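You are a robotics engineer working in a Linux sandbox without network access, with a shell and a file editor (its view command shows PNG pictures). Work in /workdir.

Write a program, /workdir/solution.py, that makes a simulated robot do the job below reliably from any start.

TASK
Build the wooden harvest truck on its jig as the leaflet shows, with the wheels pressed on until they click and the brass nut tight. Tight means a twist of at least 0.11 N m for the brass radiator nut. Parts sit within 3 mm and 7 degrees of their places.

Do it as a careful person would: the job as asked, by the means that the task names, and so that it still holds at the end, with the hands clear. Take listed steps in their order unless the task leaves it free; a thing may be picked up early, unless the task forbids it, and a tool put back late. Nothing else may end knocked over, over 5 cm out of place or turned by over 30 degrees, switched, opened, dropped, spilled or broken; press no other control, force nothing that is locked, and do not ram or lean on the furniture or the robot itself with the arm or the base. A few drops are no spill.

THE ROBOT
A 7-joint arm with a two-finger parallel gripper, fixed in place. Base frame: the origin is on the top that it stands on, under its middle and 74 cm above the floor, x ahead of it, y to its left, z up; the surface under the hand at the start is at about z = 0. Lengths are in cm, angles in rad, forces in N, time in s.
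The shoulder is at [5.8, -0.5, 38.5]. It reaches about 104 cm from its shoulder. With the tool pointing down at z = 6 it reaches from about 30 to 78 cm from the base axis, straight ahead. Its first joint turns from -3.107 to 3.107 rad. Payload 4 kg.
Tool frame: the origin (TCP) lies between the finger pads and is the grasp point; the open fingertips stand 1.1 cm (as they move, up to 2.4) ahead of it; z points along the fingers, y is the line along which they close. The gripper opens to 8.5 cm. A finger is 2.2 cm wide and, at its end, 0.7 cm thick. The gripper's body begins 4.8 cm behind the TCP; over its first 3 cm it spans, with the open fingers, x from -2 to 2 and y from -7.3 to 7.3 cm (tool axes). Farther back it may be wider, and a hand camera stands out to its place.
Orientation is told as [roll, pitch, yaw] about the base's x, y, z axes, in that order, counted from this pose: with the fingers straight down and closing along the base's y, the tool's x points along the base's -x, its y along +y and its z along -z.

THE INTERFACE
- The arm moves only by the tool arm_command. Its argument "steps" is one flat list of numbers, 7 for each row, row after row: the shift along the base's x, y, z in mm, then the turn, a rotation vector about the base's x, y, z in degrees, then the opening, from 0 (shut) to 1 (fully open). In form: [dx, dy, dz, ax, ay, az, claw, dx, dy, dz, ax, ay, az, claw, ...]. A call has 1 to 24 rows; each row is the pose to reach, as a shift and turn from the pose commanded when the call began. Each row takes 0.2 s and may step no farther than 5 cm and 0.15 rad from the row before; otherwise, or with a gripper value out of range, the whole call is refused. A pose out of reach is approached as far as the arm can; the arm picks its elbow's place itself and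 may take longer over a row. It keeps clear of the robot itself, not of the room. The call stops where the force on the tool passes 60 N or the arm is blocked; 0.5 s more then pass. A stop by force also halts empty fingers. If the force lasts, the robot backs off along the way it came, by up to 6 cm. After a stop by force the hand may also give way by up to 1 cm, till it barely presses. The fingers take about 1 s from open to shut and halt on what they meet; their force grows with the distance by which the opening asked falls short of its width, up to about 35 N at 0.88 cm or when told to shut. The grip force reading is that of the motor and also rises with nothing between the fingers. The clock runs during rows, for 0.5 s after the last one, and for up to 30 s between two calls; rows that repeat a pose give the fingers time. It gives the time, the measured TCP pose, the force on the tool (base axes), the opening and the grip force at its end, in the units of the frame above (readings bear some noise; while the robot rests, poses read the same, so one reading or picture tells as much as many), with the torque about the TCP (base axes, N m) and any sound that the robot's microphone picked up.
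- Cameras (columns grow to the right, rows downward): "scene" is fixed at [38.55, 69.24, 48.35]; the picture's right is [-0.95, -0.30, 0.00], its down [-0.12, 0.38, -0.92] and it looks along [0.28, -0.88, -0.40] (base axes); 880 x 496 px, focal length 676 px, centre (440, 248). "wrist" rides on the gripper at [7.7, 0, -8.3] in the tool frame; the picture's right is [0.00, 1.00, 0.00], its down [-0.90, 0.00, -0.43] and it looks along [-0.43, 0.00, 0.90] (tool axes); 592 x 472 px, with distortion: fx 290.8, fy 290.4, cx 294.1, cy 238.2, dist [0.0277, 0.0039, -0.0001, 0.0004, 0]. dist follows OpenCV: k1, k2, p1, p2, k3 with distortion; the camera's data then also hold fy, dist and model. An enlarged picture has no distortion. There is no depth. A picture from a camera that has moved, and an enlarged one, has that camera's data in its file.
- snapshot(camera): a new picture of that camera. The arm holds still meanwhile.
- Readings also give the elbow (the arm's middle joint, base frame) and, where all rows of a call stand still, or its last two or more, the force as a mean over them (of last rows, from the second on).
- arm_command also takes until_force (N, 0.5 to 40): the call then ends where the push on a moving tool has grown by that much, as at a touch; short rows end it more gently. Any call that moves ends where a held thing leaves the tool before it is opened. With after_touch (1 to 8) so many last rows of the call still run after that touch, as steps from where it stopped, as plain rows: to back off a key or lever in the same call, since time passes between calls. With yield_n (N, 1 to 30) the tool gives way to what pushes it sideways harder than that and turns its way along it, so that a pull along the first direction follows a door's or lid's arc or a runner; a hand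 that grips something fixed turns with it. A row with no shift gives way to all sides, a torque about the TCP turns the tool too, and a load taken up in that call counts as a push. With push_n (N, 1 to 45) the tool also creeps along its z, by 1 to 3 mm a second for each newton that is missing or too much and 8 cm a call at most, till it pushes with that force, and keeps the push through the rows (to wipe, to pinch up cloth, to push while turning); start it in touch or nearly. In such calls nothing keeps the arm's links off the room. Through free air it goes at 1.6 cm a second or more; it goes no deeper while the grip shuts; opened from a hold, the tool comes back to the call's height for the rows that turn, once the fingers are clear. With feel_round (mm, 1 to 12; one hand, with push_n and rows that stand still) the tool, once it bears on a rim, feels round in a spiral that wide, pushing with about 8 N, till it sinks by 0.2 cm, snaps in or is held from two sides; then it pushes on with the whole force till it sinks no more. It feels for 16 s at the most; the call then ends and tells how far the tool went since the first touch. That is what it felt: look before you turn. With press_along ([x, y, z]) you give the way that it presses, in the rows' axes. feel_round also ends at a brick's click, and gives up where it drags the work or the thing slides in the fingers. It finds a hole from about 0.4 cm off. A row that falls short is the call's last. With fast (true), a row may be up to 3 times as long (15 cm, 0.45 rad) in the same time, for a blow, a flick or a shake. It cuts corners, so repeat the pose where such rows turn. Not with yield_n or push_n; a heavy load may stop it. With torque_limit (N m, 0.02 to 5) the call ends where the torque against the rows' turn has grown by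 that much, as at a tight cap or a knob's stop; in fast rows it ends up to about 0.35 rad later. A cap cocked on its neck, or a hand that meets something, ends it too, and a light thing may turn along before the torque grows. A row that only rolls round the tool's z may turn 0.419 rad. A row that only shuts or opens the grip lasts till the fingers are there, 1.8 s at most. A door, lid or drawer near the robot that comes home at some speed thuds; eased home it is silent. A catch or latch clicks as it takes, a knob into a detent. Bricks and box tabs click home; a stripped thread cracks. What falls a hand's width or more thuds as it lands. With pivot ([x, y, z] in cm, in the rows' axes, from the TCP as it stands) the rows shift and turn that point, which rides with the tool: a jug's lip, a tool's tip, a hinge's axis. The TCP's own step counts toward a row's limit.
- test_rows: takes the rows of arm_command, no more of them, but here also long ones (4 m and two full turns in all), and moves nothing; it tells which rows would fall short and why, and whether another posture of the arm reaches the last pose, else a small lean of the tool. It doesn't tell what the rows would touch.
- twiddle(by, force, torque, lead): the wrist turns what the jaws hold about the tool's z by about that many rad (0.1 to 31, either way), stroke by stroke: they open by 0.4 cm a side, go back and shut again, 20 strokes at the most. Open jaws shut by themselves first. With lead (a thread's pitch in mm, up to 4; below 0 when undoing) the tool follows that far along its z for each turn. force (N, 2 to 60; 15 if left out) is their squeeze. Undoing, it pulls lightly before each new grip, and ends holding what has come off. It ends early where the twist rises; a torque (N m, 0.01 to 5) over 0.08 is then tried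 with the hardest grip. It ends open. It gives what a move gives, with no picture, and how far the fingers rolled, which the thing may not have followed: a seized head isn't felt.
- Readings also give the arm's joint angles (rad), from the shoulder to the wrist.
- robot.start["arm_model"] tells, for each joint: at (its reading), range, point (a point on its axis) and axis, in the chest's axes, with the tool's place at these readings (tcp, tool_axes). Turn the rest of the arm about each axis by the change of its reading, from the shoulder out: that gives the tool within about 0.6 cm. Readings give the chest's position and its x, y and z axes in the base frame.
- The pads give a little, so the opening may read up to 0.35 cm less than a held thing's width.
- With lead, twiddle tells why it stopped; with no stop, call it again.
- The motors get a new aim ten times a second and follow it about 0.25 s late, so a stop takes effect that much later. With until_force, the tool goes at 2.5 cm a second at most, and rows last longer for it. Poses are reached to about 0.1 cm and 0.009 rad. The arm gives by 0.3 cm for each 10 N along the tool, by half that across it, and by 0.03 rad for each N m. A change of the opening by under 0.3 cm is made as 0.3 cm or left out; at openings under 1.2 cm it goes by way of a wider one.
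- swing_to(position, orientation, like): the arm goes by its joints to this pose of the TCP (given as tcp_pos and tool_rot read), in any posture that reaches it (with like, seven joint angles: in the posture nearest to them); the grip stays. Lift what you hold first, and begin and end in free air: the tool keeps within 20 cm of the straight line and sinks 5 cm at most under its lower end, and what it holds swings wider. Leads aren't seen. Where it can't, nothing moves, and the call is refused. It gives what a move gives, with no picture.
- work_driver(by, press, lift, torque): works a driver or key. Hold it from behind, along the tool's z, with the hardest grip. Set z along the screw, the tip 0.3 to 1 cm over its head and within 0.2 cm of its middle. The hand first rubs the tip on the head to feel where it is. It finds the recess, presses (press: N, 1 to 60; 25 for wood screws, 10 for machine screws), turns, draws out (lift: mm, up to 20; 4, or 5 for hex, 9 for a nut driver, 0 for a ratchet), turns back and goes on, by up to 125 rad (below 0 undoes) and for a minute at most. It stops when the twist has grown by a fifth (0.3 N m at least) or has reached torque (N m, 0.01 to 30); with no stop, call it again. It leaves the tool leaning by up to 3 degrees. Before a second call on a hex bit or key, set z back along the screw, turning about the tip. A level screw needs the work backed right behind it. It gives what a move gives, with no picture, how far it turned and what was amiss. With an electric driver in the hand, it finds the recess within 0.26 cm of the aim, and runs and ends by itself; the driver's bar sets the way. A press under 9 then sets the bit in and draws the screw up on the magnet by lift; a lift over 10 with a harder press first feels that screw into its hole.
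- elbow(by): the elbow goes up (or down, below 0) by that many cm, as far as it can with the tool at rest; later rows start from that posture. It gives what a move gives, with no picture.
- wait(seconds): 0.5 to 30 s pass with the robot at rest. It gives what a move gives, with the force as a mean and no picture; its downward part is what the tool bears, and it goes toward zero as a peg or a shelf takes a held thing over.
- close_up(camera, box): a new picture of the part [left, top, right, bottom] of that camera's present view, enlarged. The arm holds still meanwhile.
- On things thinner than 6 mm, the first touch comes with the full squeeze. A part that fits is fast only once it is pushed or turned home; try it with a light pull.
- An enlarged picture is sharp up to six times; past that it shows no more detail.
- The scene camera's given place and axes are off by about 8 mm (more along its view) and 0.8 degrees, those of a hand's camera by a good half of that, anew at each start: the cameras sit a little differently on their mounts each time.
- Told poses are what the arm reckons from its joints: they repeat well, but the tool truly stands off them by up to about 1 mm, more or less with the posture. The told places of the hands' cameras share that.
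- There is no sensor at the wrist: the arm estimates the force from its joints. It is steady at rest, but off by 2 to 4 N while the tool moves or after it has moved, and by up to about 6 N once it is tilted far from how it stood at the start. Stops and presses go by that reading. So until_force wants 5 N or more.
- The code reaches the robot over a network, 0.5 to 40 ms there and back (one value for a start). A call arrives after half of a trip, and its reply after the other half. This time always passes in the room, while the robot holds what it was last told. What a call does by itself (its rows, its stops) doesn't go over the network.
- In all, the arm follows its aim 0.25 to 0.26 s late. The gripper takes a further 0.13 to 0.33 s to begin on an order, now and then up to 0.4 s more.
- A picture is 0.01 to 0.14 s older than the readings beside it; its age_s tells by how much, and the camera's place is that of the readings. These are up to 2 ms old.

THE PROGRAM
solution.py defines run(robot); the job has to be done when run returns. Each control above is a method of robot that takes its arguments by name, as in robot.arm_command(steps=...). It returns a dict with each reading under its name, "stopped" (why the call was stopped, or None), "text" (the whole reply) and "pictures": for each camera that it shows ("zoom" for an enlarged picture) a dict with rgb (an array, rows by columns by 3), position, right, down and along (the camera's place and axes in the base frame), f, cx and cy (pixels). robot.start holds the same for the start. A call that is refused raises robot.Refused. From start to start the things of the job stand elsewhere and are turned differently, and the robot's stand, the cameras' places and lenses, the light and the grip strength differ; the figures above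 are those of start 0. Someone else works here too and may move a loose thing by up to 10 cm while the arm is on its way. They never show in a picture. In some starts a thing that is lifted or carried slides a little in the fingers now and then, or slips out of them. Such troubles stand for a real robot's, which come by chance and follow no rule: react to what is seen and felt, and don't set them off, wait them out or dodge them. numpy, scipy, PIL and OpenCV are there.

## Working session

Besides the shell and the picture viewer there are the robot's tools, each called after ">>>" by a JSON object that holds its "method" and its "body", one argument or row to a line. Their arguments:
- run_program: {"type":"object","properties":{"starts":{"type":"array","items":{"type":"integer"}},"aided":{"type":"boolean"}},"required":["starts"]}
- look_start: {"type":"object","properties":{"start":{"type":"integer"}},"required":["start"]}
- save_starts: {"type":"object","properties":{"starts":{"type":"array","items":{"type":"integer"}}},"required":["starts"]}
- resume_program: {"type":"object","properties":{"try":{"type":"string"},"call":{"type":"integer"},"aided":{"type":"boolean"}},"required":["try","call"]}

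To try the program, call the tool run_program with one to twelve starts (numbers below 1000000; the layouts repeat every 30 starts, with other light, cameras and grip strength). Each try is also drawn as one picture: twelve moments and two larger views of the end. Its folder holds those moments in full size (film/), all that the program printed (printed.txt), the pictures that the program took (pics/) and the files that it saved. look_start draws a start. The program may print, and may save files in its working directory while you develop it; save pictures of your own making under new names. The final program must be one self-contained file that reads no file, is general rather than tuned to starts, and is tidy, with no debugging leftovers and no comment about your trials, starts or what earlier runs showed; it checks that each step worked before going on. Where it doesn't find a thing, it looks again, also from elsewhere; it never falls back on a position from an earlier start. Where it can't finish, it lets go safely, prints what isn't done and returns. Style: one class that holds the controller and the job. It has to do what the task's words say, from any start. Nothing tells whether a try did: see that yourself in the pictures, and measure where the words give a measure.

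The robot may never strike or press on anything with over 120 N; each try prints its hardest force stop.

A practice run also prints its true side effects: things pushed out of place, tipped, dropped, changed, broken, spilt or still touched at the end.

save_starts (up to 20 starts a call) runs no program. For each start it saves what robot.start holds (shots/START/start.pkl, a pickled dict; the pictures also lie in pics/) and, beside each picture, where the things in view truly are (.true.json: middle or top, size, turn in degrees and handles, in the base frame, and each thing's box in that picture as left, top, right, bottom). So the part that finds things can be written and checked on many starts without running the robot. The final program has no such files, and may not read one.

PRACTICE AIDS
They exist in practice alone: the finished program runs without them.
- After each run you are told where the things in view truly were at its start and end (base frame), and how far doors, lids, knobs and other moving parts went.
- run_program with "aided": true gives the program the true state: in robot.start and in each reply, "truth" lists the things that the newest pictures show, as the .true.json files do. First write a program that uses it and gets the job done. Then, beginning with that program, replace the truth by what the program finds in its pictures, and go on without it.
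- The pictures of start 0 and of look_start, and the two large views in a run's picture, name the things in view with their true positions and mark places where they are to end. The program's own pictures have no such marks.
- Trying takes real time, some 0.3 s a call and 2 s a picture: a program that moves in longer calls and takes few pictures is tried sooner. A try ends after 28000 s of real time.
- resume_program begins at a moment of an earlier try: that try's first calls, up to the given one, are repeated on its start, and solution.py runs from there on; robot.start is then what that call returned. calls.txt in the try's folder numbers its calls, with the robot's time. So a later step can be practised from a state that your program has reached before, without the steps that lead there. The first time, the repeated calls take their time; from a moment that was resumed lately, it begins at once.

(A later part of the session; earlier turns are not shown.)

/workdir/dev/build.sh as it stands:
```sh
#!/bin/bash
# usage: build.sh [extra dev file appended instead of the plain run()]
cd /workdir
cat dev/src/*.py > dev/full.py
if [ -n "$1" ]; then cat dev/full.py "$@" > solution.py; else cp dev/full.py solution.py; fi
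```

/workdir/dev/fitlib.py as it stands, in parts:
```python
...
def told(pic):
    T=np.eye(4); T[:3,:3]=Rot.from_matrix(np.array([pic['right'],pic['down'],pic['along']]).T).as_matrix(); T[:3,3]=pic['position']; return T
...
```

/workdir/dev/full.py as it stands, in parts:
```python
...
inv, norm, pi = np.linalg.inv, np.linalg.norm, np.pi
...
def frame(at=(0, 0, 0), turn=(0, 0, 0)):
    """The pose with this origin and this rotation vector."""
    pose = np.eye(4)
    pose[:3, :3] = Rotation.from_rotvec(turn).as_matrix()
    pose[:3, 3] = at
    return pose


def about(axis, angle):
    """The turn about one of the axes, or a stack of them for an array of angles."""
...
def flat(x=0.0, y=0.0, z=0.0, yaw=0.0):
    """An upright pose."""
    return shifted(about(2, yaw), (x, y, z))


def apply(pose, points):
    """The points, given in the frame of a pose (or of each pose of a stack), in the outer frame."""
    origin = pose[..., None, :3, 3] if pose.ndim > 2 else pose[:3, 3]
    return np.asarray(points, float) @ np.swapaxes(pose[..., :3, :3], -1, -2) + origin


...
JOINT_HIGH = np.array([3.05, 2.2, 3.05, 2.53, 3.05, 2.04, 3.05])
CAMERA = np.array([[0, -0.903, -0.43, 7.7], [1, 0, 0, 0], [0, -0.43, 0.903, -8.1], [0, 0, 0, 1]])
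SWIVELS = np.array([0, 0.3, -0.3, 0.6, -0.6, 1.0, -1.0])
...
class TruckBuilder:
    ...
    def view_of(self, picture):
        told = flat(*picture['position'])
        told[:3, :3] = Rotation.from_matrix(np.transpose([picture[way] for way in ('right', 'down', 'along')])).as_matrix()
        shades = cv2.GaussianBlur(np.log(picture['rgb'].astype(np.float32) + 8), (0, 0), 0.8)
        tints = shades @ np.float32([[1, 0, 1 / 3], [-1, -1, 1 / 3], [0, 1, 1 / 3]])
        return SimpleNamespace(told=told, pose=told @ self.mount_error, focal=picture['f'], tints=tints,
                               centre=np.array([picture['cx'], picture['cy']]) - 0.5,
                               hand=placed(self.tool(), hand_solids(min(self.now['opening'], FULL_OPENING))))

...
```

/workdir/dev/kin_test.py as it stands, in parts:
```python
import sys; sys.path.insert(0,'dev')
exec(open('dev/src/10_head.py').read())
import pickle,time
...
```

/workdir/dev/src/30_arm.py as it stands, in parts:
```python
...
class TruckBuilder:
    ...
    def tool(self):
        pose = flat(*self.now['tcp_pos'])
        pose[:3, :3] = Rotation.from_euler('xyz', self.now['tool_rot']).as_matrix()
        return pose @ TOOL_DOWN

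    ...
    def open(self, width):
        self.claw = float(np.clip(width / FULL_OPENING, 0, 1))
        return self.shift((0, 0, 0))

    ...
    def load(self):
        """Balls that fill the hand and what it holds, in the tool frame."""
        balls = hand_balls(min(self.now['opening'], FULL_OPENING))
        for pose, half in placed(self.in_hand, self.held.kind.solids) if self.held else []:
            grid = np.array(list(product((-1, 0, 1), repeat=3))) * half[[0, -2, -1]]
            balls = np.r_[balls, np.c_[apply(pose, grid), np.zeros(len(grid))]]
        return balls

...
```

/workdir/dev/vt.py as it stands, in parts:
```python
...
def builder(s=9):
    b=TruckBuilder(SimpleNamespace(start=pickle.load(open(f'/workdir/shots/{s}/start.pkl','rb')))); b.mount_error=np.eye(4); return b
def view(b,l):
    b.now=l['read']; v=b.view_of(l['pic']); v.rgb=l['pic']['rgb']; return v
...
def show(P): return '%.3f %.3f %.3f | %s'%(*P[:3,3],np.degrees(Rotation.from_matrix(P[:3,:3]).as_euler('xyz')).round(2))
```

```bash
cd /workdir; cat dev/src/45_find.py dev/src/50_plan.py dev/collect.py dev/vt.py dev/truthworld.py
```

```text
    def refit(self, views, thing, guesses, leeway, **options):
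        """The best of the fits from several first guesses."""
        return max((self.fit(views, thing, guess, leeway, **options) for guess in guesses), key=lambda found: found[1])

    def work_area(self):
        """A grid of points, half a cm apart, on the part of the table where things may be."""
        if self.chassis is None:
            return np.stack(np.meshgrid(np.arange(15, 95, 0.5), np.arange(-55, 55, 0.5), [0.0]), -1)[:, :, 0]
        grid = np.stack(np.meshgrid(np.arange(-56, 60, 0.5), np.arange(-25, 34, 0.5), [-DECK_HEIGHT]), -1)[:, :, 0]
        return apply(self.chassis, grid)

    def find(self, view, thing, rests, known, near=None):
        """Looks for a thing that lies in one of these ways; gives its pose and how sure that is.

        Patches of its colour on the open table are tried: the pose whose outline best encloses the
        patch is fitted to the edges there.
        """
        grid = self.work_area()
        seen = self.in_sight(view, grid.reshape(-1, 3), known).reshape(grid.shape[:2])
        if seen.sum() < 200:
            return None, 0.0
        table = self.sample(view.tints, self.project(view, grid)[0])[seen]
        tints = view.tints - np.median(table[table[:, 2] >= np.percentile(table[:, 2], 40)], 0)
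        off = np.maximum(thing.colour[:, 0] - tints, tints - thing.colour[:, 1]).clip(0) / [0.02, 0.02, 0.12]
        like = np.exp(-0.5 * (off ** 2).sum(2)).astype(np.float32)
        height = apply(rests[0], thing.middle)[2]
        cover = self.sample(like, self.project(view, grid + height * UP)[0]) * seen
        cover = cv2.GaussianBlur(cover, (0, 0), 0.5 * np.sqrt(thing.size[0] * thing.size[1]))
        if near is not None:
            cover[norm(grid[..., :2] - near[0][:2], axis=2) > near[1]] = 0
        like = cv2.GaussianBlur(like, (0, 0), 1.2)
        best = None, 0.0
        for _ in range(4):
            peak = np.unravel_index(cover.argmax(), cover.shape)
            if cover[peak] < 0.12:
                break
            for share, guess in self.enclose(view, like, thing, rests, grid[peak], known):
                pose, quality = self.fit([view], thing, guess, ON_TABLE, 0.6, solids=known)
                if quality * min(share / 0.6, 1) + 0.05 * share > best[1]:
                    best = pose, quality * min(share / 0.6, 1) + 0.05 * share
            cover[norm(grid - grid[peak], axis=2) < 2 + thing.size.max() / 3] = 0
        return best

    def enclose(self, view, like, thing, rests, spot, known):
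        """The poses round a spot whose outlines best part a thing's colour from the rest, with their scores."""
        span = 1 + thing.size.max() / 6
        shifts = np.array(list(product(*[np.linspace(-span, span, 11)] * 2, [0])))
        guesses = []
        for rest, yaw in product(rests, np.arange(0, 2 * pi, pi / 24 if thing.size.max() > 10 else pi / 12)):
            pose = about(2, yaw) @ rest
            pose = shifted(pose, spot - apply(pose, thing.middle) * [1, 1, 0])
            scale = self.project(view, spot)[1][0]
            points, normals = self.trace(view, thing.outlines[:1], pose, scale * thing.size.max() / 14)
            seen = self.in_sight(view, points, known)
            if seen.sum() <= 0.6 * len(points):
                continue
            pixels = self.project(view, points[seen] + shifts[:, None])[0]
            scores = sum(side * self.sample(like, pixels - side * depth * scale * normals[seen]).mean(1)
                         for side in (1, -1) for depth in (0.25, 0.25 + thing.size[:2].min() / 8)) / 2
            guesses.append((scores.max(), shifted(pose, shifts[scores.argmax()])))
        guesses.sort(key=lambda guess: -guess[0])
        return [guess for guess in guesses[:8] if guess[0] > max(0.2, 0.75 * guesses[0][0])]

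    def aim(self, point, distance, headings=np.arange(12) * pi / 6, slants=(0, 0.25, -0.25, 0.45, -0.45, -0.7)):
        """Brings the camera to where it looks down at a point, in the easiest of the given ways."""
        ways = np.array([about(2, yaw) @ about(1, -slant) @ TOOL_DOWN @ about(2, pi / 2)
                         for yaw in headings for slant in np.negative(slants)])
        cameras = shifted(ways, point - distance * ways[:, :3, 2])
        poses = cameras @ inv(CAMERA)
        joints = arm_joints(poses[:, None], SWIVELS)
        cost = strain(joints) + 0.25 * np.abs(joints - self.now['joint angles']).max(-1)
        joints = joints[np.arange(len(poses)), np.nan_to_num(cost, nan=np.inf).argmin(1)]
        cost = np.nan_to_num(cost, nan=np.inf, posinf=np.inf).min(1) + 1.5 * np.abs(np.tile(slants, len(headings)))
        for k in np.argsort(cost)[:np.isfinite(cost).sum()]:
            if self.room(joints[k][None])[0] >= 2.5 and not hidden(cameras[k, :3, 3], point[None], self.screens)[0]:
                self.travel(poses[k])
                self.call('wait', seconds=0.5)
                return True
        return False

    # Taking stock.

    def find_chassis(self):
        """Rises clear of everything and looks for the chassis round where the scene camera points."""
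        scene = self.robot.start['pictures']['scene']
        middle = scene['position'] + scene['along'] * (10 - scene['position'][2]) / scene['along'][2]
        self.shift(UP * max(36 - self.now['tcp_pos'][2], 0))
        for aside in ((0, 0), (8, 0), (-8, 0), (0, 10), (0, -10)):
            here = self.tool()
            sight = (here @ CAMERA)[:3]
            seen = sight[:, 3] - sight[:, 2] * sight[2, 3] / sight[2, 2]
            self.shift(np.r_[middle[:2] + aside - seen[:2], 0], step=3.5)
            self.call('wait', seconds=0.5)
            pose, sure = self.find(self.look(), CHASSIS, [flat(z=DECK_HEIGHT)], STAND)
            if sure > 0.4:
                guesses = [pose @ flat(x, y, yaw=yaw) for x, y, yaw in product((-0.5, 0, 0.5), (-0.3, 0.3), BOTH)]
                pose, sure = self.refit([self.look(pose[:3, 3], 26)], CHASSIS, guesses, FREE * [1, 1, 0.3, 0.1, 0.1, 1])
            if sure > 0.7:
                return flat(*pose[:2, 3], DECK_HEIGHT, heading(pose))
        raise Setback('the chassis was not found')

    def calibrate(self):
        """Looks at the chassis from several sides to learn its pose and how the camera sits on the hand."""
        views, poses = [], []
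        outward = np.arctan2(*(self.chassis[:2, 3] - SHOULDER[:2])[::-1]) + pi
        for yaw, slant in ((2.2, 0.45), (1.1, 0), (0, 0.45), (0, -0.2), (-1.1, 0.45), (-2.2, 0.2)):
            if self.aim(self.chassis[:3, 3], 24, outward + yaw + np.array([-0.2, 0, 0.2]), [slant]):
                view = self.look(self.chassis[:3, 3], 22)
                guesses = [self.chassis @ flat(x, y) for x, y in product((-0.6, 0, 0.6), repeat=2)]
                pose, quality = self.refit([view], CHASSIS, guesses, FREE, reach=0.6)
                if quality > 0.7:
                    views.append(view)
                    poses.append(pose)
        if len(views) < 4:
            raise Setback('the chassis was not seen well enough')
        matches = [self.match(view, CHASSIS, pose, 0.06, []) for view, pose in zip(views, poses)]

        def misses(x):
            error, chassis = frame(x[:3], x[3:6]), self.chassis @ frame(x[6:9], x[9:])
            return np.concatenate([(apply(inv(view.told @ error) @ chassis, points) * planes).sum(1)
                                   for view, (points, planes, _) in zip(views, matches)])

        x = least_squares(misses, np.zeros(12), loss='soft_l1', f_scale=0.03).x
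        self.mount_error, self.chassis = frame(x[:3], x[3:6]), self.chassis @ frame(x[6:9], x[9:])
        self.table = self.chassis[2, 3] - DECK_HEIGHT

    # Choosing grips.

    def rate(self, part, pose, hold, taking, wanted=True):
        """For each grip of a set, the cost and the tool pose to take the part from a pose or to leave it there."""
        tools = (pose @ part.kind.symmetries)[:, None] @ hold.poses
        cost = 1.5 * np.arccos(np.clip(-tools[..., 2, 2], -1, 1)) + np.abs(tools[..., 2, 1])
        cost[(tools[..., 2, 2] > -0.4) | (np.abs(tools[..., 2, 1]) > 0.7) | ~np.asarray(wanted)] = np.inf
        live = np.isfinite(cost)
        grip = tools[live]
        entry = pose[:3, :3] @ part.kind.entry if not taking and pose[2, 3] > self.table + 3 else np.zeros(3)
        carried = [grip, shifted(grip, 1.4 * entry), shifted(grip, 1.4 * entry + 3 * UP)]
        empty = [grip @ flat(z=-back) for back in (0, 2, 4, 7)]
        extra = sum(strain(arm_joints(poses[:, None], SWIVELS)) for poses in (grip, carried[-1], empty[-1])).min(1) / 3
        others = self.obstacles(but=part)
        own = placed(pose, part.kind.solids)
        spare = 1.6 if taking else 0.55
        for stack, width, solids in ((carried, hold.width, others), (empty, hold.width + spare, others + own)):
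            balls = hand_balls(min(width, FULL_OPENING))
            for poses in stack:
                good = np.isfinite(extra)
                gap = clearance(apply(poses[good], balls[:, :3]), balls[:, 3], solids)
                extra[good] += np.where(gap > 0.1, 0.5 * np.maximum(0.3 - gap, 0), np.inf)
        cost[live] += extra
        best, index = cost.argmin(0), np.arange(cost.shape[1])
        return cost[best, index], tools[best, index]

    def transfer(self, part, goal, upright=False):
        """The best single grip that takes a part from where it is to a goal, or None."""
        plans = []
        for hold in part.kind.grips:
            wanted = -hold.poses[:, 2, 2] > (0.999 if upright else 0)
            leave_cost, leave = self.rate(part, goal, hold, False, wanted)
            take_cost, take = self.rate(part, part.pose, hold, True, np.isfinite(leave_cost))
            cost = hold.costs + take_cost + leave_cost
            k = cost.argmin()
            if np.isfinite(cost[k]):
                plans.append(SimpleNamespace(cost=cost[k], width=hold.width, grip=hold.poses[k], take=take[k], leave=leave[k]))
        return min(plans, key=lambda plan: plan.cost, default=None)

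import time, pickle
np.set_printoptions(precision=3,suppress=True,linewidth=160)
class Dev(TruckBuilder):
    log=[]; tag=''
    def view_of(self,pic):
        v=super().view_of(pic); self.log.append(dict(tag=self.tag,pic=pic,read={k:x for k,x in self.now.items() if k not in('pictures','truth')},mount=self.mount_error,chassis=self.chassis)); return v
    def refit(self,*a,**k):
        p,q=super().refit(*a,**k); print(' refit',p[:3,3],np.degrees(heading(p)).round(1),round(q,2)); return p,q
    def job(self):
        self.tag='first'
        self.chassis=self.find_chassis()
        self.screens=STAND+placed(self.chassis,[box((-36,22,-5),(36,44,24))])
        self.fixtures=self.screens+placed(self.chassis,CHASSIS.solids+ROOM)
        self.tag='cal'; self.calibrate(); print(self.now['time'],self.mount_error[:3,3],self.chassis[:3,3],np.degrees(Rotation.from_matrix(self.chassis[:3,:3]).as_euler('xyz')))
        xs=(-30,0,32)
        for x,y in [(0,12)]+[(x,-1) for x in xs]:
            self.tag=f'survey {x} {y}'
            ok=self.aim(apply(self.chassis,(x,y,-4.2)),42); self.look(); print(self.tag,ok,self.now['time'])
def run(robot):
    d=Dev(robot)
    try: d.job()
    finally: pickle.dump(d.log,open('log.pkl','wb'))
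import sys,pickle,time; sys.path.insert(0,'/workdir/dev')
exec(open('/workdir/dev/full.py').read()); exec(open('/workdir/dev/truthworld.py').read())
from mont import mont
np.set_printoptions(precision=3,suppress=True,linewidth=160)
def builder(s=9):
    b=TruckBuilder(SimpleNamespace(start=pickle.load(open(f'/workdir/shots/{s}/start.pkl','rb')))); b.mount_error=np.eye(4); return b
def view(b,l):
    b.now=l['read']; v=b.view_of(l['pic']); v.rgb=l['pic']['rgb']; return v
def draw(b,v,items,solids=(),crop=None):
    im=v.rgb.copy()
    for th,pose in items:
        P,N=b.trace(v,th.outlines,pose,4); ok=b.in_sight(v,P,list(solids)+placed(pose,grown(th.solids,-0.14 if th is not HOOD else -0.35)))
        for u,o in zip(b.project(v,P)[0],ok):
            if o: cv2.circle(im,(int(u[0]*16),int(u[1]*16)),12,(255,0,255),-1,cv2.LINE_AA,4)
    return im
def show(P): return '%.3f %.3f %.3f | %s'%(*P[:3,3],np.degrees(Rotation.from_matrix(P[:3,:3]).as_euler('xyz')).round(2))
def kind_of(name):
    if 'holder' in name: return None
    for k in (WHEEL,CAB,GRILLE,HOOD,NUT,BALE,SIDE,TAILGATE): 
        if name.endswith(k.name): return k
    if name.startswith('orange'): return ORANGE
    if name.startswith('white'): return WHITE
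def truth_pose(t):
    k=kind_of(t['name']); x,y,z=t['centre']; a=np.radians(t['yaw'])
    if k is WHEEL: return flat(x,y,z,a)
    z=t['foot_top_z'][0]
    if k in (GRILLE,TAILGATE): return flat(x,y,z+1.1,a+pi/2)
    if k is SIDE: return flat(x,y,z+1.1,a)
    return flat(x,y,z,a)
def world_from_truth(b,T):
    b.table=0.0; b.fixtures=list(STAND); b.parts=[]
    for t in T:
        P=flat(*t['centre'][:2],0,np.radians(t['yaw'])); k=kind_of(t['name'])
        if 'chassis' in t['name']: b.chassis=P@flat(z=4.2); b.fixtures+=placed(b.chassis,CHASSIS.solids+ROOM)
        elif 'leaflet' in t['name']: b.fixtures+=placed(P,grown(LEAFLET.solids,1))
        elif 'holder' in t['name']: b.fixtures+=placed(P,(WHEEL_RACK if "wheel" in t["name"] else PANEL_RACK).solids)
        elif k: b.parts.append(SimpleNamespace(kind=k,pose=truth_pose(t),done=False,name=t['name']))
```

View /workdir/start0/pics/000_scene.png

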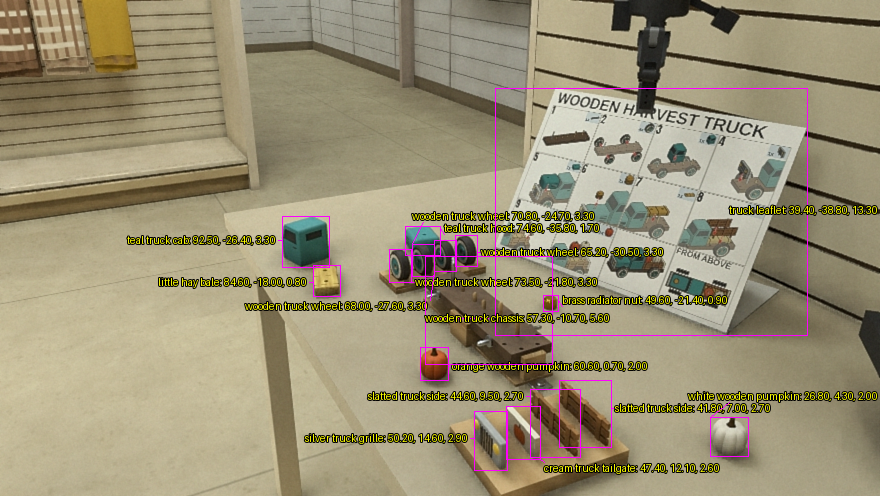

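```bash
cd /workdir; cat dev/mont.py dev/lay.py dev/plan_test.py; ls runs runs/006_start9; python3 -c "
import json
for t in json.load(open('shots/0/000_scene.true.json')) if __import__('os').path.exists('shots/0/000_scene.true.json') else []: print(t)
"; ls shots/0 shots/0/*
```

```text
import sys,pickle,numpy as np,cv2
from PIL import Image, ImageDraw
def mont(ims,cols,out,labels=None,scale=1.0):
    ims=[Image.fromarray(np.ascontiguousarray(i)) if isinstance(i,np.ndarray) else i for i in ims]
    if scale!=1: ims=[i.resize((int(i.width*scale),int(i.height*scale)),Image.LANCZOS) for i in ims]
    w=max(i.width for i in ims); h=max(i.height for i in ims); rows=(len(ims)+cols-1)//cols
    W=Image.new('RGB',(w*cols,h*rows))
    for k,i in enumerate(ims):
        if labels: ImageDraw.Draw(i).text((4,4),str(labels[k]),fill=(255,0,255))
        W.paste(i,((k%cols)*w,(k//cols)*h))
    W.save(out)
if __name__=='__main__':
    L=pickle.load(open(sys.argv[1],'rb'))
    if len(sys.argv)==2:
        print([(i,l['tag']) for i,l in enumerate(L)])
    else:
        idx=eval(sys.argv[2]); mont([L[i]['pic']['rgb'] for i in idx],int(sys.argv[3]),'/tmp/m.png',[f"{i} {L[i]['tag']}" for i in idx],float(sys.argv[4]) if len(sys.argv)>4 else 1)
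import json,numpy as np,pickle
def things(s):
    T={}
    for c in ('scene','wrist'):
        for t in json.load(open(f'/workdir/shots/{s}/pics/000_{c}.true.json'))['things']: T[(t['name'],tuple(t['centre']))]=t
    return list(T.values())
def short(n): return n.split()[0] if ('pumpkin' in n) else (n.split()[0]+'_holder' if 'holder' in n else n.split()[-1])
if __name__=='__main__':
  sizes={}
  for s in range(20):
    T=things(s)
    for t in T: sizes.setdefault(short(t['name']),set()).add((tuple(t['size']),tuple(t['foot_top_z'])))
    ch=[t for t in T if 'chassis' in t['name']]
    rr=' '.join(f"{short(t['name'])}:{np.hypot(t['centre'][0]-6,t['centre'][1]):.0f}" for t in T if not 27<np.hypot(t['centre'][0]-6,t['centre'][1])<70)
    if not ch: print(s,'no chassis',rr); continue
    c=np.array(ch[0]['centre'][:2]); a=np.radians(ch[0]['yaw']); R=np.array([[np.cos(a),np.sin(a)],[-np.sin(a),np.cos(a)]])
    f=lambda p:'%.0f,%.0f'%tuple(R@(np.array(p[:2])-c))
    print(s,'base',f([0,0]),'|',' '.join(f"{short(t['name'])[:4]} {f(t['centre'])}@{(t['yaw']-ch[0]['yaw']+180)%360-180:.0f}" for t in T if short(t['name']) in('leaflet','cab','hood','nut','bale','white','orange','grille')),'||',rr)
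  for k,v in sizes.items(): print(k,v)
import sys,time,pickle; sys.path.insert(0,'/workdir/dev')
exec(open('/workdir/dev/full.py').read())
from lay import things,short
exec(open('/workdir/dev/truthworld.py').read())
np.set_printoptions(precision=2,suppress=True,linewidth=160)
for s in eval(sys.argv[1]):
    T=things(s)
    if not any('chassis' in t['name'] for t in T): continue
    R=SimpleNamespace(start=pickle.load(open(f'/workdir/shots/{s}/start.pkl','rb')))
    b=TruckBuilder(R); world_from_truth(b,T); out=[]; t0=time.time()
    for kd,pl in STEPS:
        c=[p for p in b.parts if p.kind is kd and not p.done]
        if not c: out.append(kd.name+':missing'); continue
        p=c[0]; g=b.chassis@pl; plan=b.transfer(p,g,kd is NUT)
        if plan is None:
            lv=min(b.rate(p,g,h,False)[0].min() for h in kd.grips); tk=min(b.rate(p,p.pose,h,True)[0].min() for h in kd.grips)
            out.append(f'{kd.name}:NONE(take {tk:.1f} leave {lv:.1f})')
        else: out.append(f"{kd.name[:4]}:{plan.cost:.1f}/{np.degrees(np.arccos(-plan.take[2,2])):.0f}/{np.degrees(np.arccos(min(1,-plan.leave[2,2]))):.0f}")
        p.pose=g; p.done=True
    print(s,f'{time.time()-t0:.1f}s',' '.join(out))
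runs:
002_start0
003_start0
004_start0
005_start9
006_start9

runs/006_start9:
calls.txt
film
film.png
pics
printed.txt
solution.py
shots/0/start.pkl

shots/0:
pics
start.pkl

shots/0/pics:
000_scene.json
000_scene.png
000_scene.true.json
000_wrist.json
000_wrist.png
000_wrist.true.json
```

```bash
cd /workdir; dev/build.sh dev/collect.py
```

```text
(no output)
```

>>> {"method": "run_program", "body": {
  "starts": [0,8],
  "aided": true
}}

```text
start 0: the program ran to its end; ended at 59 s after 29 calls; force stops 0; side effects: none; picture: runs/007_start0/film.png
truly, at the start (base frame, cm): teal truck hood middle [74.6, -35.8, 1.7], turned -54.0 degrees; teal truck cab middle [92.5, -26.4, 3.3], turned 152.0 degrees; slatted truck side middle [44.6, 9.5, 2.7], turned 132.0 degrees; slatted truck side middle [41.8, 7.0, 2.7], turned 132.0 degrees; cream truck tailgate middle [47.4, 12.1, 2.6], turned -138.0 degrees; silver truck grille middle [50.2, 14.6, 2.9], turned -138.0 degrees; little hay bale middle [84.6, -18.0, 0.8], turned -61.0 degrees; orange wooden pumpkin middle [60.6, 0.7, 2.0], turned 62.0 degrees; white wooden pumpkin middle [26.8, 4.3, 2.0], turned 65.0 degrees; wooden truck wheel middle [73.5, -21.8, 3.3], turned 136.0 degrees; wooden truck wheel middle [70.8, -24.7, 3.3], turned 136.0 degrees; wooden truck wheel middle [68.0, -27.6, 3.3], turned 136.0 degrees; wooden truck wheel middle [65.2, -30.5, 3.3], turned 136.0 degrees; brass radiator nut middle [49.6, -21.4, 0.9], turned -34.0 degrees; truck leaflet middle [39.4, -38.8, 13.3], turned 152.0 degrees; wooden truck chassis middle [57.3, -10.7, 5.6], turned 135.0 degrees
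truly, at the end (base frame, cm): teal truck hood middle [74.6, -35.8, 1.7], turned -54.0 degrees; teal truck cab middle [92.5, -26.4, 3.3], turned 152.0 degrees; slatted truck side middle [44.6, 9.5, 2.7], turned 132.0 degrees; slatted truck side middle [41.8, 7.0, 2.7], turned 132.0 degrees; cream truck tailgate middle [47.4, 12.1, 2.6], turned -138.0 degrees; silver truck grille middle [50.2, 14.6, 2.9], turned -138.0 degrees; little hay bale middle [84.6, -18.0, 0.8], turned -61.0 degrees; orange wooden pumpkin middle [60.6, 0.7, 2.0], turned 62.0 degrees; white wooden pumpkin middle [26.8, 4.3, 2.0], turned 65.0 degrees; wooden truck wheel middle [73.5, -21.8, 3.3], turned 136.0 degrees; wooden truck wheel middle [70.8, -24.7, 3.3], turned 136.0 degrees; wooden truck wheel middle [68.0, -27.6, 3.3], turned 136.0 degrees; wooden truck wheel middle [65.2, -30.5, 3.3], turned 136.0 degrees; brass radiator nut middle [49.6, -21.4, 0.9], turned -34.0 degrees; rail holder middle [46.0, 10.8, 0.9], turned 132.0 degrees; wooden truck chassis middle [57.3, -10.7, 5.6], turned 135.0 degrees
 refit [ 57.298 -10.653   4.304] 135.1 0.85
 refit [ 57.446 -10.808   4.389] 135.0 0.98
 refit [ 57.5   -10.775   4.397] 135.0 0.97
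 refit [ 57.439 -10.567   4.364] 134.9 0.98
 refit [ 57.498 -10.683   4.399] 134.9 0.98
41.2 [ 0.135 -0.087  0.415] [ 57.449 -10.775   3.992] [  0.116   0.089 135.131]
survey 0 12 True 44.3
survey -30 -1 True 50.8
survey 0 -1 True 55.5
survey 32 -1 True 59.1

start 8: the program ran to its end; ended at 48 s after 31 calls; force stops 0; side effects: none; picture: runs/007_start8/film.png
truly, at the start (base frame, cm): teal truck hood middle [48.8, 29.5, 1.7], turned -124.0 degrees; teal truck cab middle [35.8, 14.7, 3.3], turned 78.0 degrees; slatted truck side middle [40.5, 74.4, 2.7], turned 123.0 degrees; slatted truck side middle [37.3, 72.3, 2.7], turned 123.0 degrees; cream truck tailgate middle [43.7, 76.4, 2.6], turned -147.0 degrees; silver truck grille middle [46.9, 78.5, 2.9], turned -147.0 degrees; little hay bale middle [43.3, 57.1, 0.8], turned 76.0 degrees; orange wooden pumpkin middle [24.9, 42.7, 2.0], turned 35.0 degrees; white wooden pumpkin middle [20.9, 59.2, 2.0], turned -73.0 degrees; wooden truck wheel middle [39.7, 34.8, 3.3], turned 117.0 degrees; wooden truck wheel middle [36.2, 33.0, 3.3], turned 117.0 degrees; wooden truck wheel middle [32.6, 31.2, 3.3], turned 117.0 degrees; wooden truck wheel middle [29.1, 29.3, 3.3], turned 117.0 degrees; brass radiator nut middle [19.1, 53.1, 0.9], turned 13.0 degrees; truck leaflet middle [3.1, 64.1, 13.3], turned 81.0 degrees; wooden truck chassis middle [33.0, 51.9, 5.6], turned 90.0 degrees
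truly, at the end (base frame, cm): teal truck hood middle [48.8, 29.5, 1.7], turned -124.0 degrees; teal truck cab middle [35.8, 14.7, 3.3], turned 78.0 degrees; slatted truck side middle [40.5, 74.4, 2.7], turned 123.0 degrees; slatted truck side middle [37.3, 72.3, 2.7], turned 123.0 degrees; cream truck tailgate middle [43.7, 76.4, 2.6], turned -147.0 degrees; silver truck grille middle [46.9, 78.5, 2.9], turned -147.0 degrees; little hay bale middle [43.3, 57.1, 0.8], turned 76.0 degrees; orange wooden pumpkin middle [24.9, 42.7, 2.0], turned 35.0 degrees; white wooden pumpkin middle [20.9, 59.2, 2.0], turned -73.0 degrees; wooden truck wheel middle [39.7, 34.8, 3.3], turned 117.0 degrees; wooden truck wheel middle [36.2, 33.0, 3.3], turned 117.0 degrees; wooden truck wheel middle [32.6, 31.2, 3.3], turned 117.0 degrees; wooden truck wheel middle [29.1, 29.3, 3.3], turned 117.0 degrees; brass radiator nut middle [19.1, 53.1, 0.9], turned 13.0 degrees; truck leaflet middle [3.1, 64.1, 13.3], turned 81.0 degrees; rail holder middle [42.1, 75.4, 0.9], turned 123.0 degrees
 refit [33.282 52.414  4.861] 89.6 0.89
 refit [33.499 52.11   4.747] 89.5 0.97
 refit [33.324 51.491  4.493] 89.6 0.96
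 refit [33.32  51.781  4.815] 89.6 0.98
 refit [32.611 52.147  4.653] 89.5 0.97
33.0 [-0.328 -0.008  0.579] [33.095 52.047  4.167] [ 0.172 -0.136 89.584]
survey 0 12 True 37.0
survey -30 -1 True 40.3
survey 0 -1 True 44.0
survey 32 -1 True 47.8
```

```bash
cd /workdir; python3 dev/mont.py runs/007_start0/log.pkl; python3 dev/mont.py runs/007_start0/log.pkl "range(10)" 3 0.8; cp /tmp/m.png /tmp/m0.png; python3 dev/mont.py runs/007_start8/log.pkl "range(10)" 3 0.8
```

```text
[(0, 'first'), (1, 'first'), (2, 'cal'), (3, 'cal'), (4, 'cal'), (5, 'cal'), (6, 'survey 0 12'), (7, 'survey -30 -1'), (8, 'survey 0 -1'), (9, 'survey 32 -1')]
```

View /tmp/m0.png

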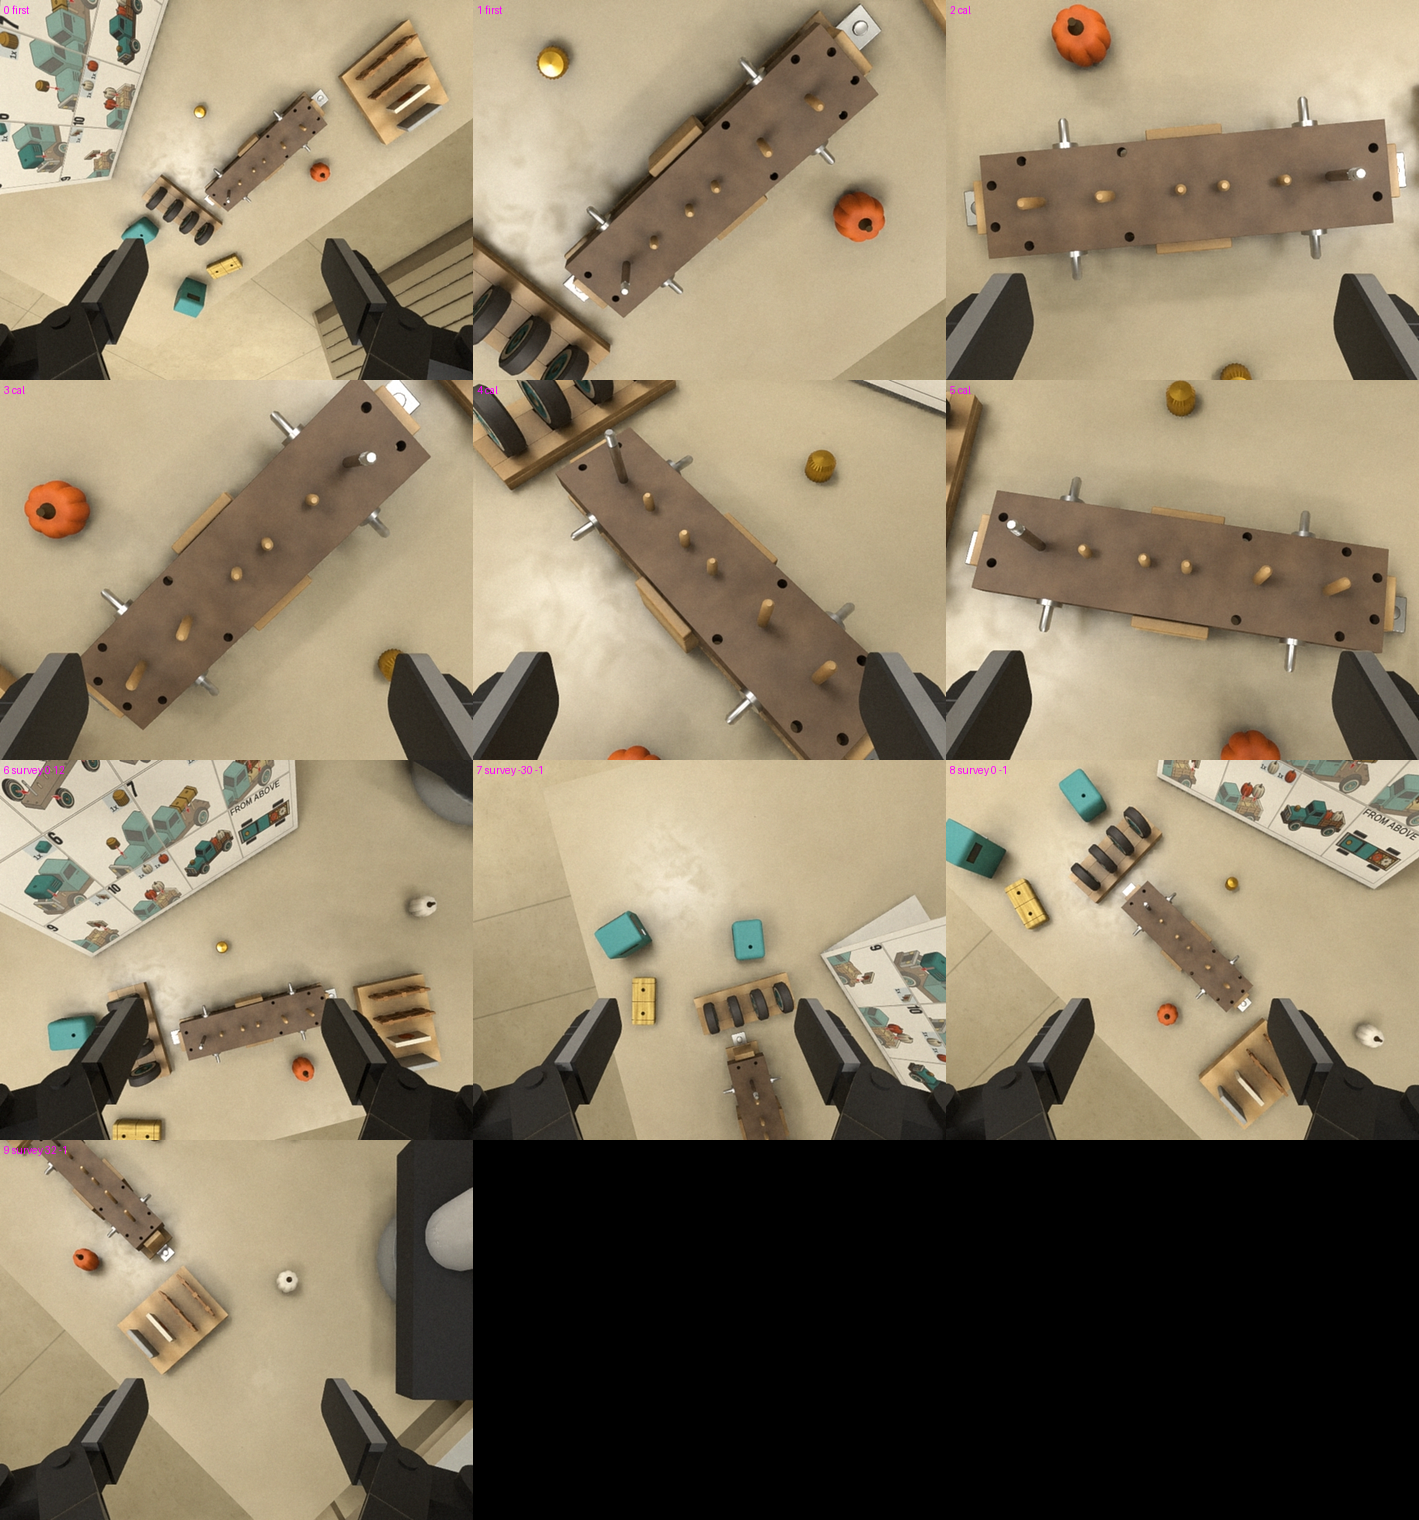

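View /tmp/m.png

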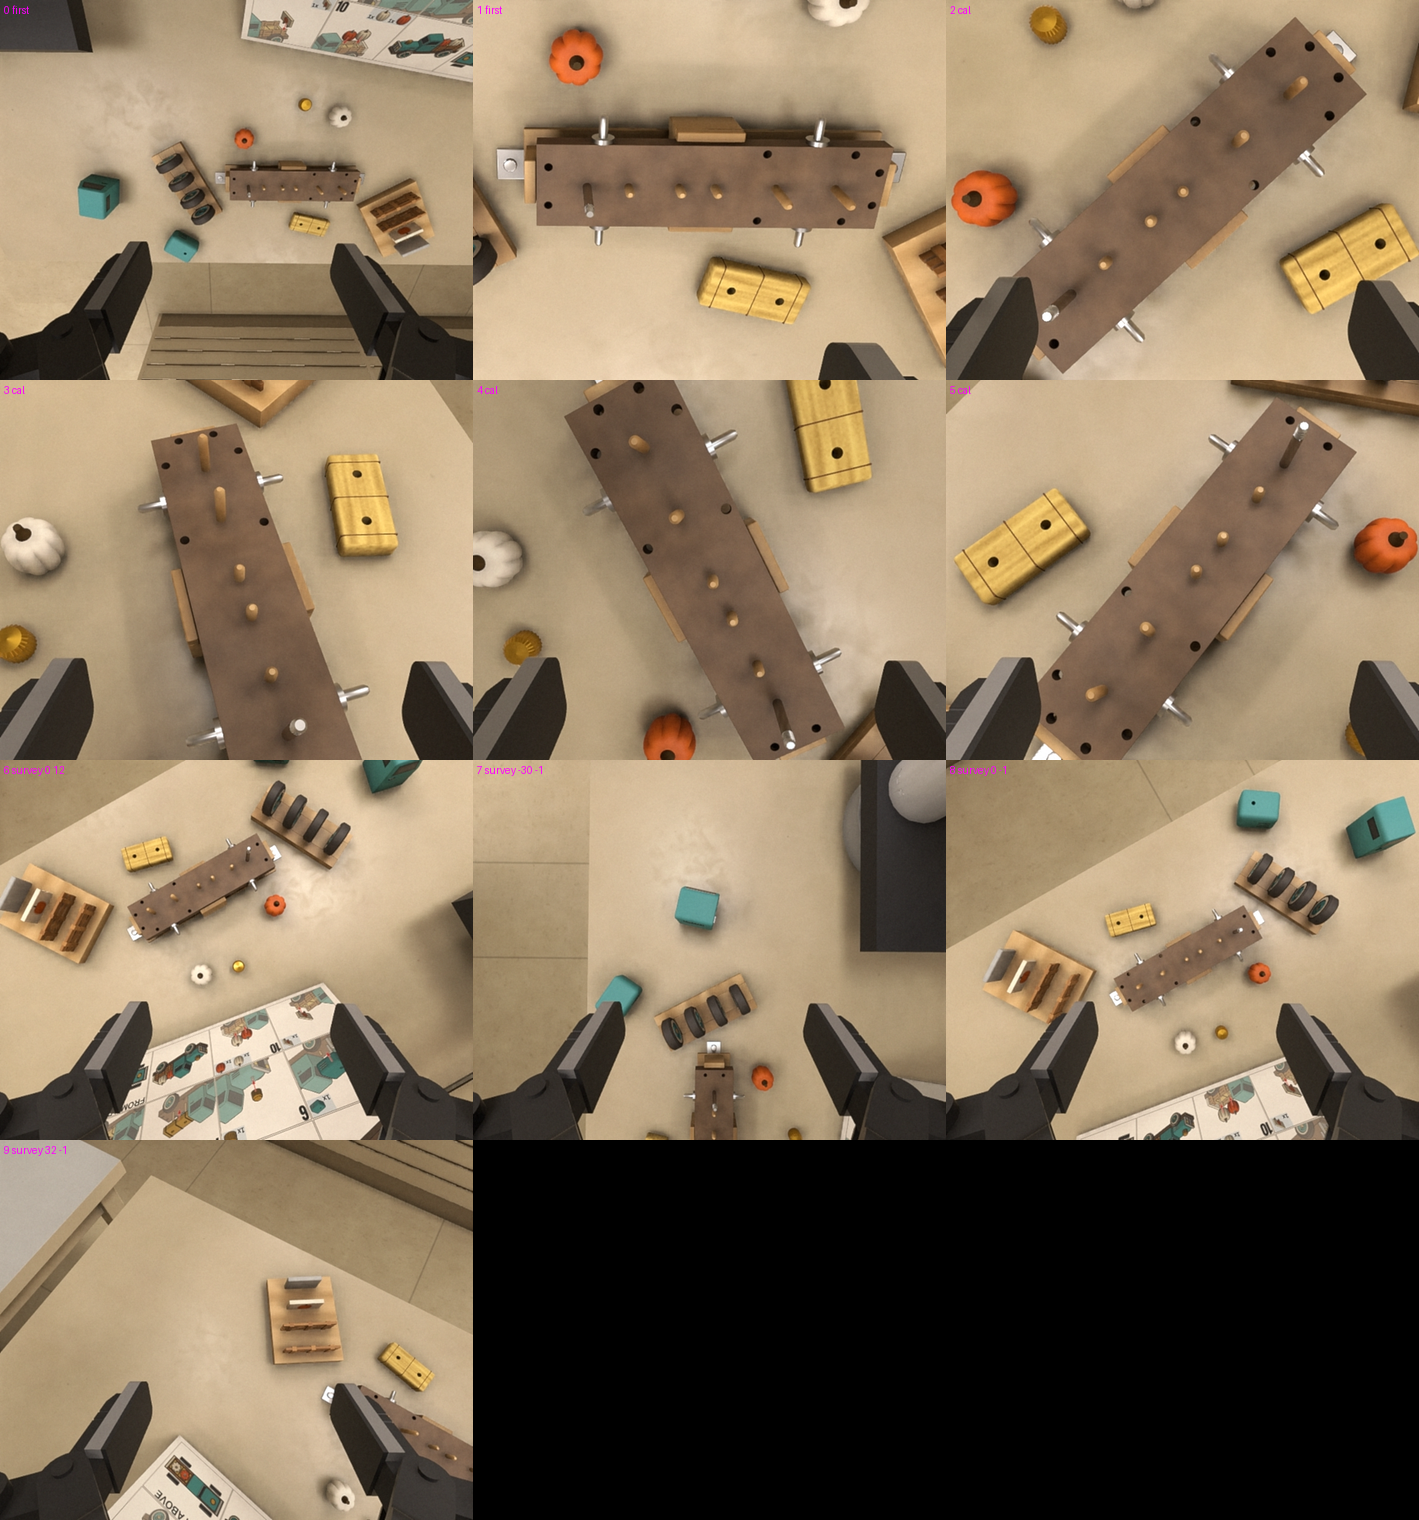

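```bash
cd /workdir; cat > /tmp/t1.py <<'E'
exec(open('/workdir/dev/vt.py').read())
for s in (0,8):
    L=pickle.load(open(f'runs/007_start{s}/log.pkl','rb')); b=builder(s)
    for l in L:
        v=view(b,l); T=b.tool()
        print(l['tag'],'tool z',T[:3,2],'cam',v.told[:3,2],np.array(l['read']['joint angles']), show(inv(T)@v.told))
c=pickle.load(open('dev/cal.pkl','rb')); print(c if not isinstance(c,dict) else {k:show(x) for k,x in c.items()})
E
python3 /tmp/t1.py
```

```text
first tool z [ 0.    -0.002 -1.   ] cam [ 0.431 -0.002 -0.903] [-0.14   0.454  0.286  1.431 -0.127  1.274 -2.705] 7.610 0.054 -8.240 | [-25.5   -0.02  90.  ]
first tool z [ 0.    -0.002 -1.   ] cam [ 0.431 -0.002 -0.903] [-0.14   0.454  0.286  1.431 -0.127  1.274 -2.705] 7.610 0.054 -8.240 | [-25.5   -0.02  90.  ]
cal tool z [ 0.329  0.273 -0.904] cam [-0.001 -0.004 -1.   ] [-0.524  0.67  -0.021  1.869 -0.784  0.579  1.868] 7.735 0.033 -8.210 | [-25.55   0.04  89.98]
cal tool z [ 0.239 -0.003 -0.971] cam [-0.202 -0.001 -0.979] [-0.25   0.628 -0.005  1.836 -0.122  0.445  0.346] 7.736 -0.053 -8.221 | [-25.45  -0.02  89.92]
cal tool z [ 0.05  -0.778 -0.626] cam [ 0.028 -0.434 -0.9  ] [ 0.408  1.035 -0.028  1.501  0.916  1.218 -2.546] 7.605 -0.066 -8.289 | [-25.43  -0.05  90.  ]
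cal tool z [-0.354 -0.489 -0.797] cam [-0.118 -0.165 -0.979] [ 0.138  1.154 -0.005  0.887  0.454  1.585 -2.447] 7.576 -0.062 -8.299 | [-25.44  -0.03  89.98]
survey 0 12 tool z [-0.373 -0.211 -0.903] cam [-0.     0.002 -1.   ] [-0.188  0.752  0.003  1.143  0.281  1.592 -2.468] 7.573 -0.011 -8.273 | [-25.43  -0.15  89.97]
survey -30 -1 tool z [ 0.214 -0.371 -0.904] cam [-0.002  0.002 -1.   ] [-0.251  1.018  0.009  0.597  0.321  1.225 -0.855] 7.685 -0.100 -8.223 | [-25.5    0.03  89.95]
survey 0 -1 tool z [ 0.001 -0.43  -0.903] cam [ 0.002 -0.001 -1.   ] [ 0.138  0.614  0.021  1.41   0.461  1.211 -1.878] 7.624 -0.102 -8.251 | [-25.42  -0.01  90.01]
survey 32 -1 tool z [ 0.001 -0.43  -0.903] cam [-0.001 -0.001 -1.   ] [ 0.768  0.391 -0.017  1.801  0.33   1.29  -2.501] 7.625 -0.096 -8.252 | [-25.43  -0.01  89.9 ]
first tool z [ 0.  0. -1.] cam [ 0.431  0.002 -0.903] [ 1.159  0.367 -0.035  1.532  0.014  1.243  1.946] 7.570 0.100 -8.210 | [-25.51   0.1   89.93]
first tool z [ 0.  0. -1.] cam [ 0.431  0.002 -0.903] [ 1.159  0.367 -0.035  1.532  0.014  1.243  1.946] 7.570 0.100 -8.210 | [-25.5    0.1   89.93]
cal tool z [-0.313  0.293 -0.903] cam [ 0.001 -0.    -1.   ] [ 0.773  0.881 -0.052  1.368 -0.499  0.96   1.887] 7.608 0.141 -8.189 | [-25.41   0.02  89.98]
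cal tool z [ 0.214  0.748 -0.628] cam [ 0.12   0.417 -0.901] [ 0.817  0.885 -0.035  2.417  0.387 -1.028  0.11 ] 7.672 0.093 -8.121 | [-25.38   0.02  90.01]
cal tool z [ 0.114  0.212 -0.971] cam [-0.089 -0.178 -0.98 ] [ 1.08   0.735 -0.017  1.599  0.028  0.565 -0.023] 7.805 0.054 -8.192 | [-25.42  -0.01  89.97]
cal tool z [ 0.366 -0.476 -0.8  ] cam [ 0.119 -0.156 -0.981] [ 1.408  1.426  0.072  0.243  0.419  1.899 -2.243] 7.631 -0.177 -8.227 | [-25.57  -0.09  89.98]
survey 0 12 tool z [ 0.373 -0.215 -0.903] cam [ 0.001  0.002 -1.   ] [ 1.566  0.803  0.014  1.037  0.375  1.532 -2.143] 7.673 -0.130 -8.173 | [-25.52  -0.03  90.01]
survey -30 -1 tool z [-0.002 -0.431 -0.902] cam [-0.003  0.001 -1.   ] [ 0.956  0.515  0.019  1.587  0.248  1.414 -2.594] 7.597 -0.091 -8.239 | [-25.61   0.    89.92]
survey 0 -1 tool z [ 0.372 -0.213 -0.903] cam [-0.001  0.003 -1.   ] [ 1.354  0.84   0.016  0.963  0.414  1.484 -1.934] 7.667 -0.161 -8.183 | [-25.53  -0.05  89.97]
survey 32 -1 tool z [ 0.556  0.319 -0.767] cam [ 0.217  0.123 -0.968] [ 1.545  1.103 -0.01   0.6    0.665  1.129 -1.223] 7.724 -0.053 -8.128 | [-25.44  -0.01  89.98]
(array([[ 1.   , -0.   ,  0.002, -0.273],
       [ 0.   ,  1.   , -0.006,  0.252],
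       [-0.002,  0.006,  1.   , -0.414],
       [ 0.   ,  0.   ,  0.   ,  1.   ]]), array([[ 0.704, -0.71 ,  0.001, 52.882],
       [ 0.71 ,  0.704,  0.005, 13.434],
       [-0.004, -0.002,  1.   ,  4.209],
       [ 0.   ,  0.   ,  0.   ,  1.   ]]), array([[ 1.   , -0.001, -0.006,  0.092],
       [ 0.001,  1.   ,  0.004, -0.124],
       [ 0.006, -0.004,  1.   ,  0.332],
       [ 0.   ,  0.   ,  0.   ,  1.   ]]), array([[ -0.706,  -0.708,  -0.001,  57.473],
       [  0.708,  -0.706,   0.002, -10.759],
       [ -0.002,   0.001,   1.   ,   4.084],
       [  0.   ,   0.   ,   0.   ,   1.   ]]))
```

```bash
cd /workdir; cat > /tmp/t1.py <<'E'
exec(open('/workdir/dev/vt.py').read())
for s,f in ((0,'007_start0'),(8,'007_start8'),(0,'004_start0'),(9,'005_start9')):
    L=pickle.load(open(f'runs/{f}/log.pkl','rb')); b=builder(s)
    A=[];y=[]
    for l in L:
        if 'position' not in l['pic'] : continue
        b.now=l['read']; T=b.tool(); p=np.array(l['pic']['position'])
        if norm(p-T[:3,3])>13: continue
        A.append(np.c_[T[:3,:3],np.eye(3)]); y.append(p-T[:3,3])
    A=np.concatenate(A); y=np.concatenate(y); x=np.linalg.lstsq(A,y,rcond=None)[0]; print(f,x,(A@x-y).std(), np.abs(A@x-y).max())
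    print(b.robot.start['chest position'])
E
python3 /tmp/t1.py
```

```text
007_start0 [ 7.692 -0.001 -8.312  0.086  0.039 -0.079] 0.010404133925676441 0.023009677132358533
[-0.0, 0.03, 38.49]
007_start8 [ 7.681 -0.003 -8.289  0.111  0.097 -0.092] 0.016196179577707973 0.04353987167377671
[-0.0, 0.01, 38.46]
004_start0 [ 7.69  -0.002 -8.359  0.084  0.018 -0.113] 0.014180351210929854 0.036012070383368844
[-0.0, 0.03, 38.49]
005_start9 [ 7.695 -0.005 -8.272 -0.081  0.112 -0.058] 0.01717337964967535 0.05510109588473888
[-0.03, -0.01, 38.5]
```

```bash
cd /workdir; python3 - <<'E'
import re
p='dev/src/40_vision.py'; s=open(p).read()
s=s.replace("""        told = flat(*picture['position'])
        told[:3, :3] = Rotation.from_matrix(np.transpose([picture[way] for way in ('right', 'down', 'along')])).as_matrix()
""","""        axes = Rotation.from_matrix(np.transpose([picture[way] for way in ('right', 'down', 'along')]))
        told = frame(self.now['tcp_pos'], axes.as_rotvec()) @ flat(*-inv(CAMERA)[:3, 3])
""")
open(p,'w').write(s)
p='dev/src/10_head.py'; s=open(p).read()
s=s.replace("CAMERA = np.array([[0, -0.903, -0.43, 7.7], [1, 0, 0, 0], [0, -0.43, 0.903, -8.1], [0, 0, 0, 1]])","CAMERA_TILT = 0.445\nCAMERA = flat(7.7, 0, -8.3) @ about(1, -CAMERA_TILT) @ about(2, pi / 2)")
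open(p,'w').write(s)
p='dev/src/45_find.py'; s=open(p).read()
s=s.replace("for yaw in headings for slant in np.negative(slants)])","for yaw, slant in product(headings, slants)])")
s=s.replace("((2.2, 0.45), (1.1, 0), (0, 0.45), (0, -0.2), (-1.1, 0.45), (-2.2, 0.2))","((2.3, 0.45), (1.2, 0.6), (0.4, 0), (-0.3, 0.45), (-1.3, 0.1), (-2.3, 0.45))")
s=s.replace("outward + yaw + np.array([-0.2, 0, 0.2]), [slant])","outward + yaw + np.array([-0.2, 0, 0.2]), [slant, slant - 0.2])")
s=s.replace("""            return np.concatenate([(apply(inv(view.told @ error) @ chassis, points) * planes).sum(1)
                                   for view, (points, planes, _) in zip(views, matches)])""","""            return np.concatenate([(apply(inv(view.told @ error) @ chassis, points) * planes).sum(1)
                                   for view, (points, planes, _) in zip(views, matches)] + [np.full(8, x[8] / 3)])""")
open(p,'w').write(s)
E
grep -n "CAMERA" dev/src/10_head.py; dev/build.sh dev/collect.py; python3 -c "
exec(open('dev/full.py').read()); print(CAMERA.round(3))"; sed -i 's/print(.\ refit.*return p,q/return p,q/; s/print(self.tag,ok,self.now\[.time.\])/ok or print(self.tag,ok)/' dev/collect.py; dev/build.sh dev/collect.py; tail -18 solution.py
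```

```text
149:CAMERA_TILT = 0.445
150:CAMERA = flat(7.7, 0, -8.3) @ about(1, -CAMERA_TILT) @ about(2, pi / 2)
[[ 0.    -0.903 -0.43   7.7  ]
 [ 1.     0.     0.     0.   ]
 [ 0.    -0.43   0.903 -8.3  ]
 [ 0.     0.     0.     1.   ]]
    def view_of(self,pic):
        v=super().view_of(pic); self.log.append(dict(tag=self.tag,pic=pic,read={k:x for k,x in self.now.items() if k not in('pictures','truth')},mount=self.mount_error,chassis=self.chassis)); return v
    def refit(self,*a,**k):
        p,q=super().refit(*a,**k); return p,q
    def job(self):
        self.tag='first'
        self.chassis=self.find_chassis()
        self.screens=STAND+placed(self.chassis,[box((-36,22,-5),(36,44,24))])
        self.fixtures=self.screens+placed(self.chassis,CHASSIS.solids+ROOM)
        self.tag='cal'; self.calibrate(); print(self.now['time'],self.mount_error[:3,3],self.chassis[:3,3],np.degrees(Rotation.from_matrix(self.chassis[:3,:3]).as_euler('xyz')))
        xs=(-30,0,32)
        for x,y in [(0,12)]+[(x,-1) for x in xs]:
            self.tag=f'survey {x} {y}'
            ok=self.aim(apply(self.chassis,(x,y,-4.2)),42); self.look(); ok or print(self.tag,ok)
def run(robot):
    d=Dev(robot)
    try: d.job()
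    finally: pickle.dump(d.log,open('log.pkl','wb'))
```

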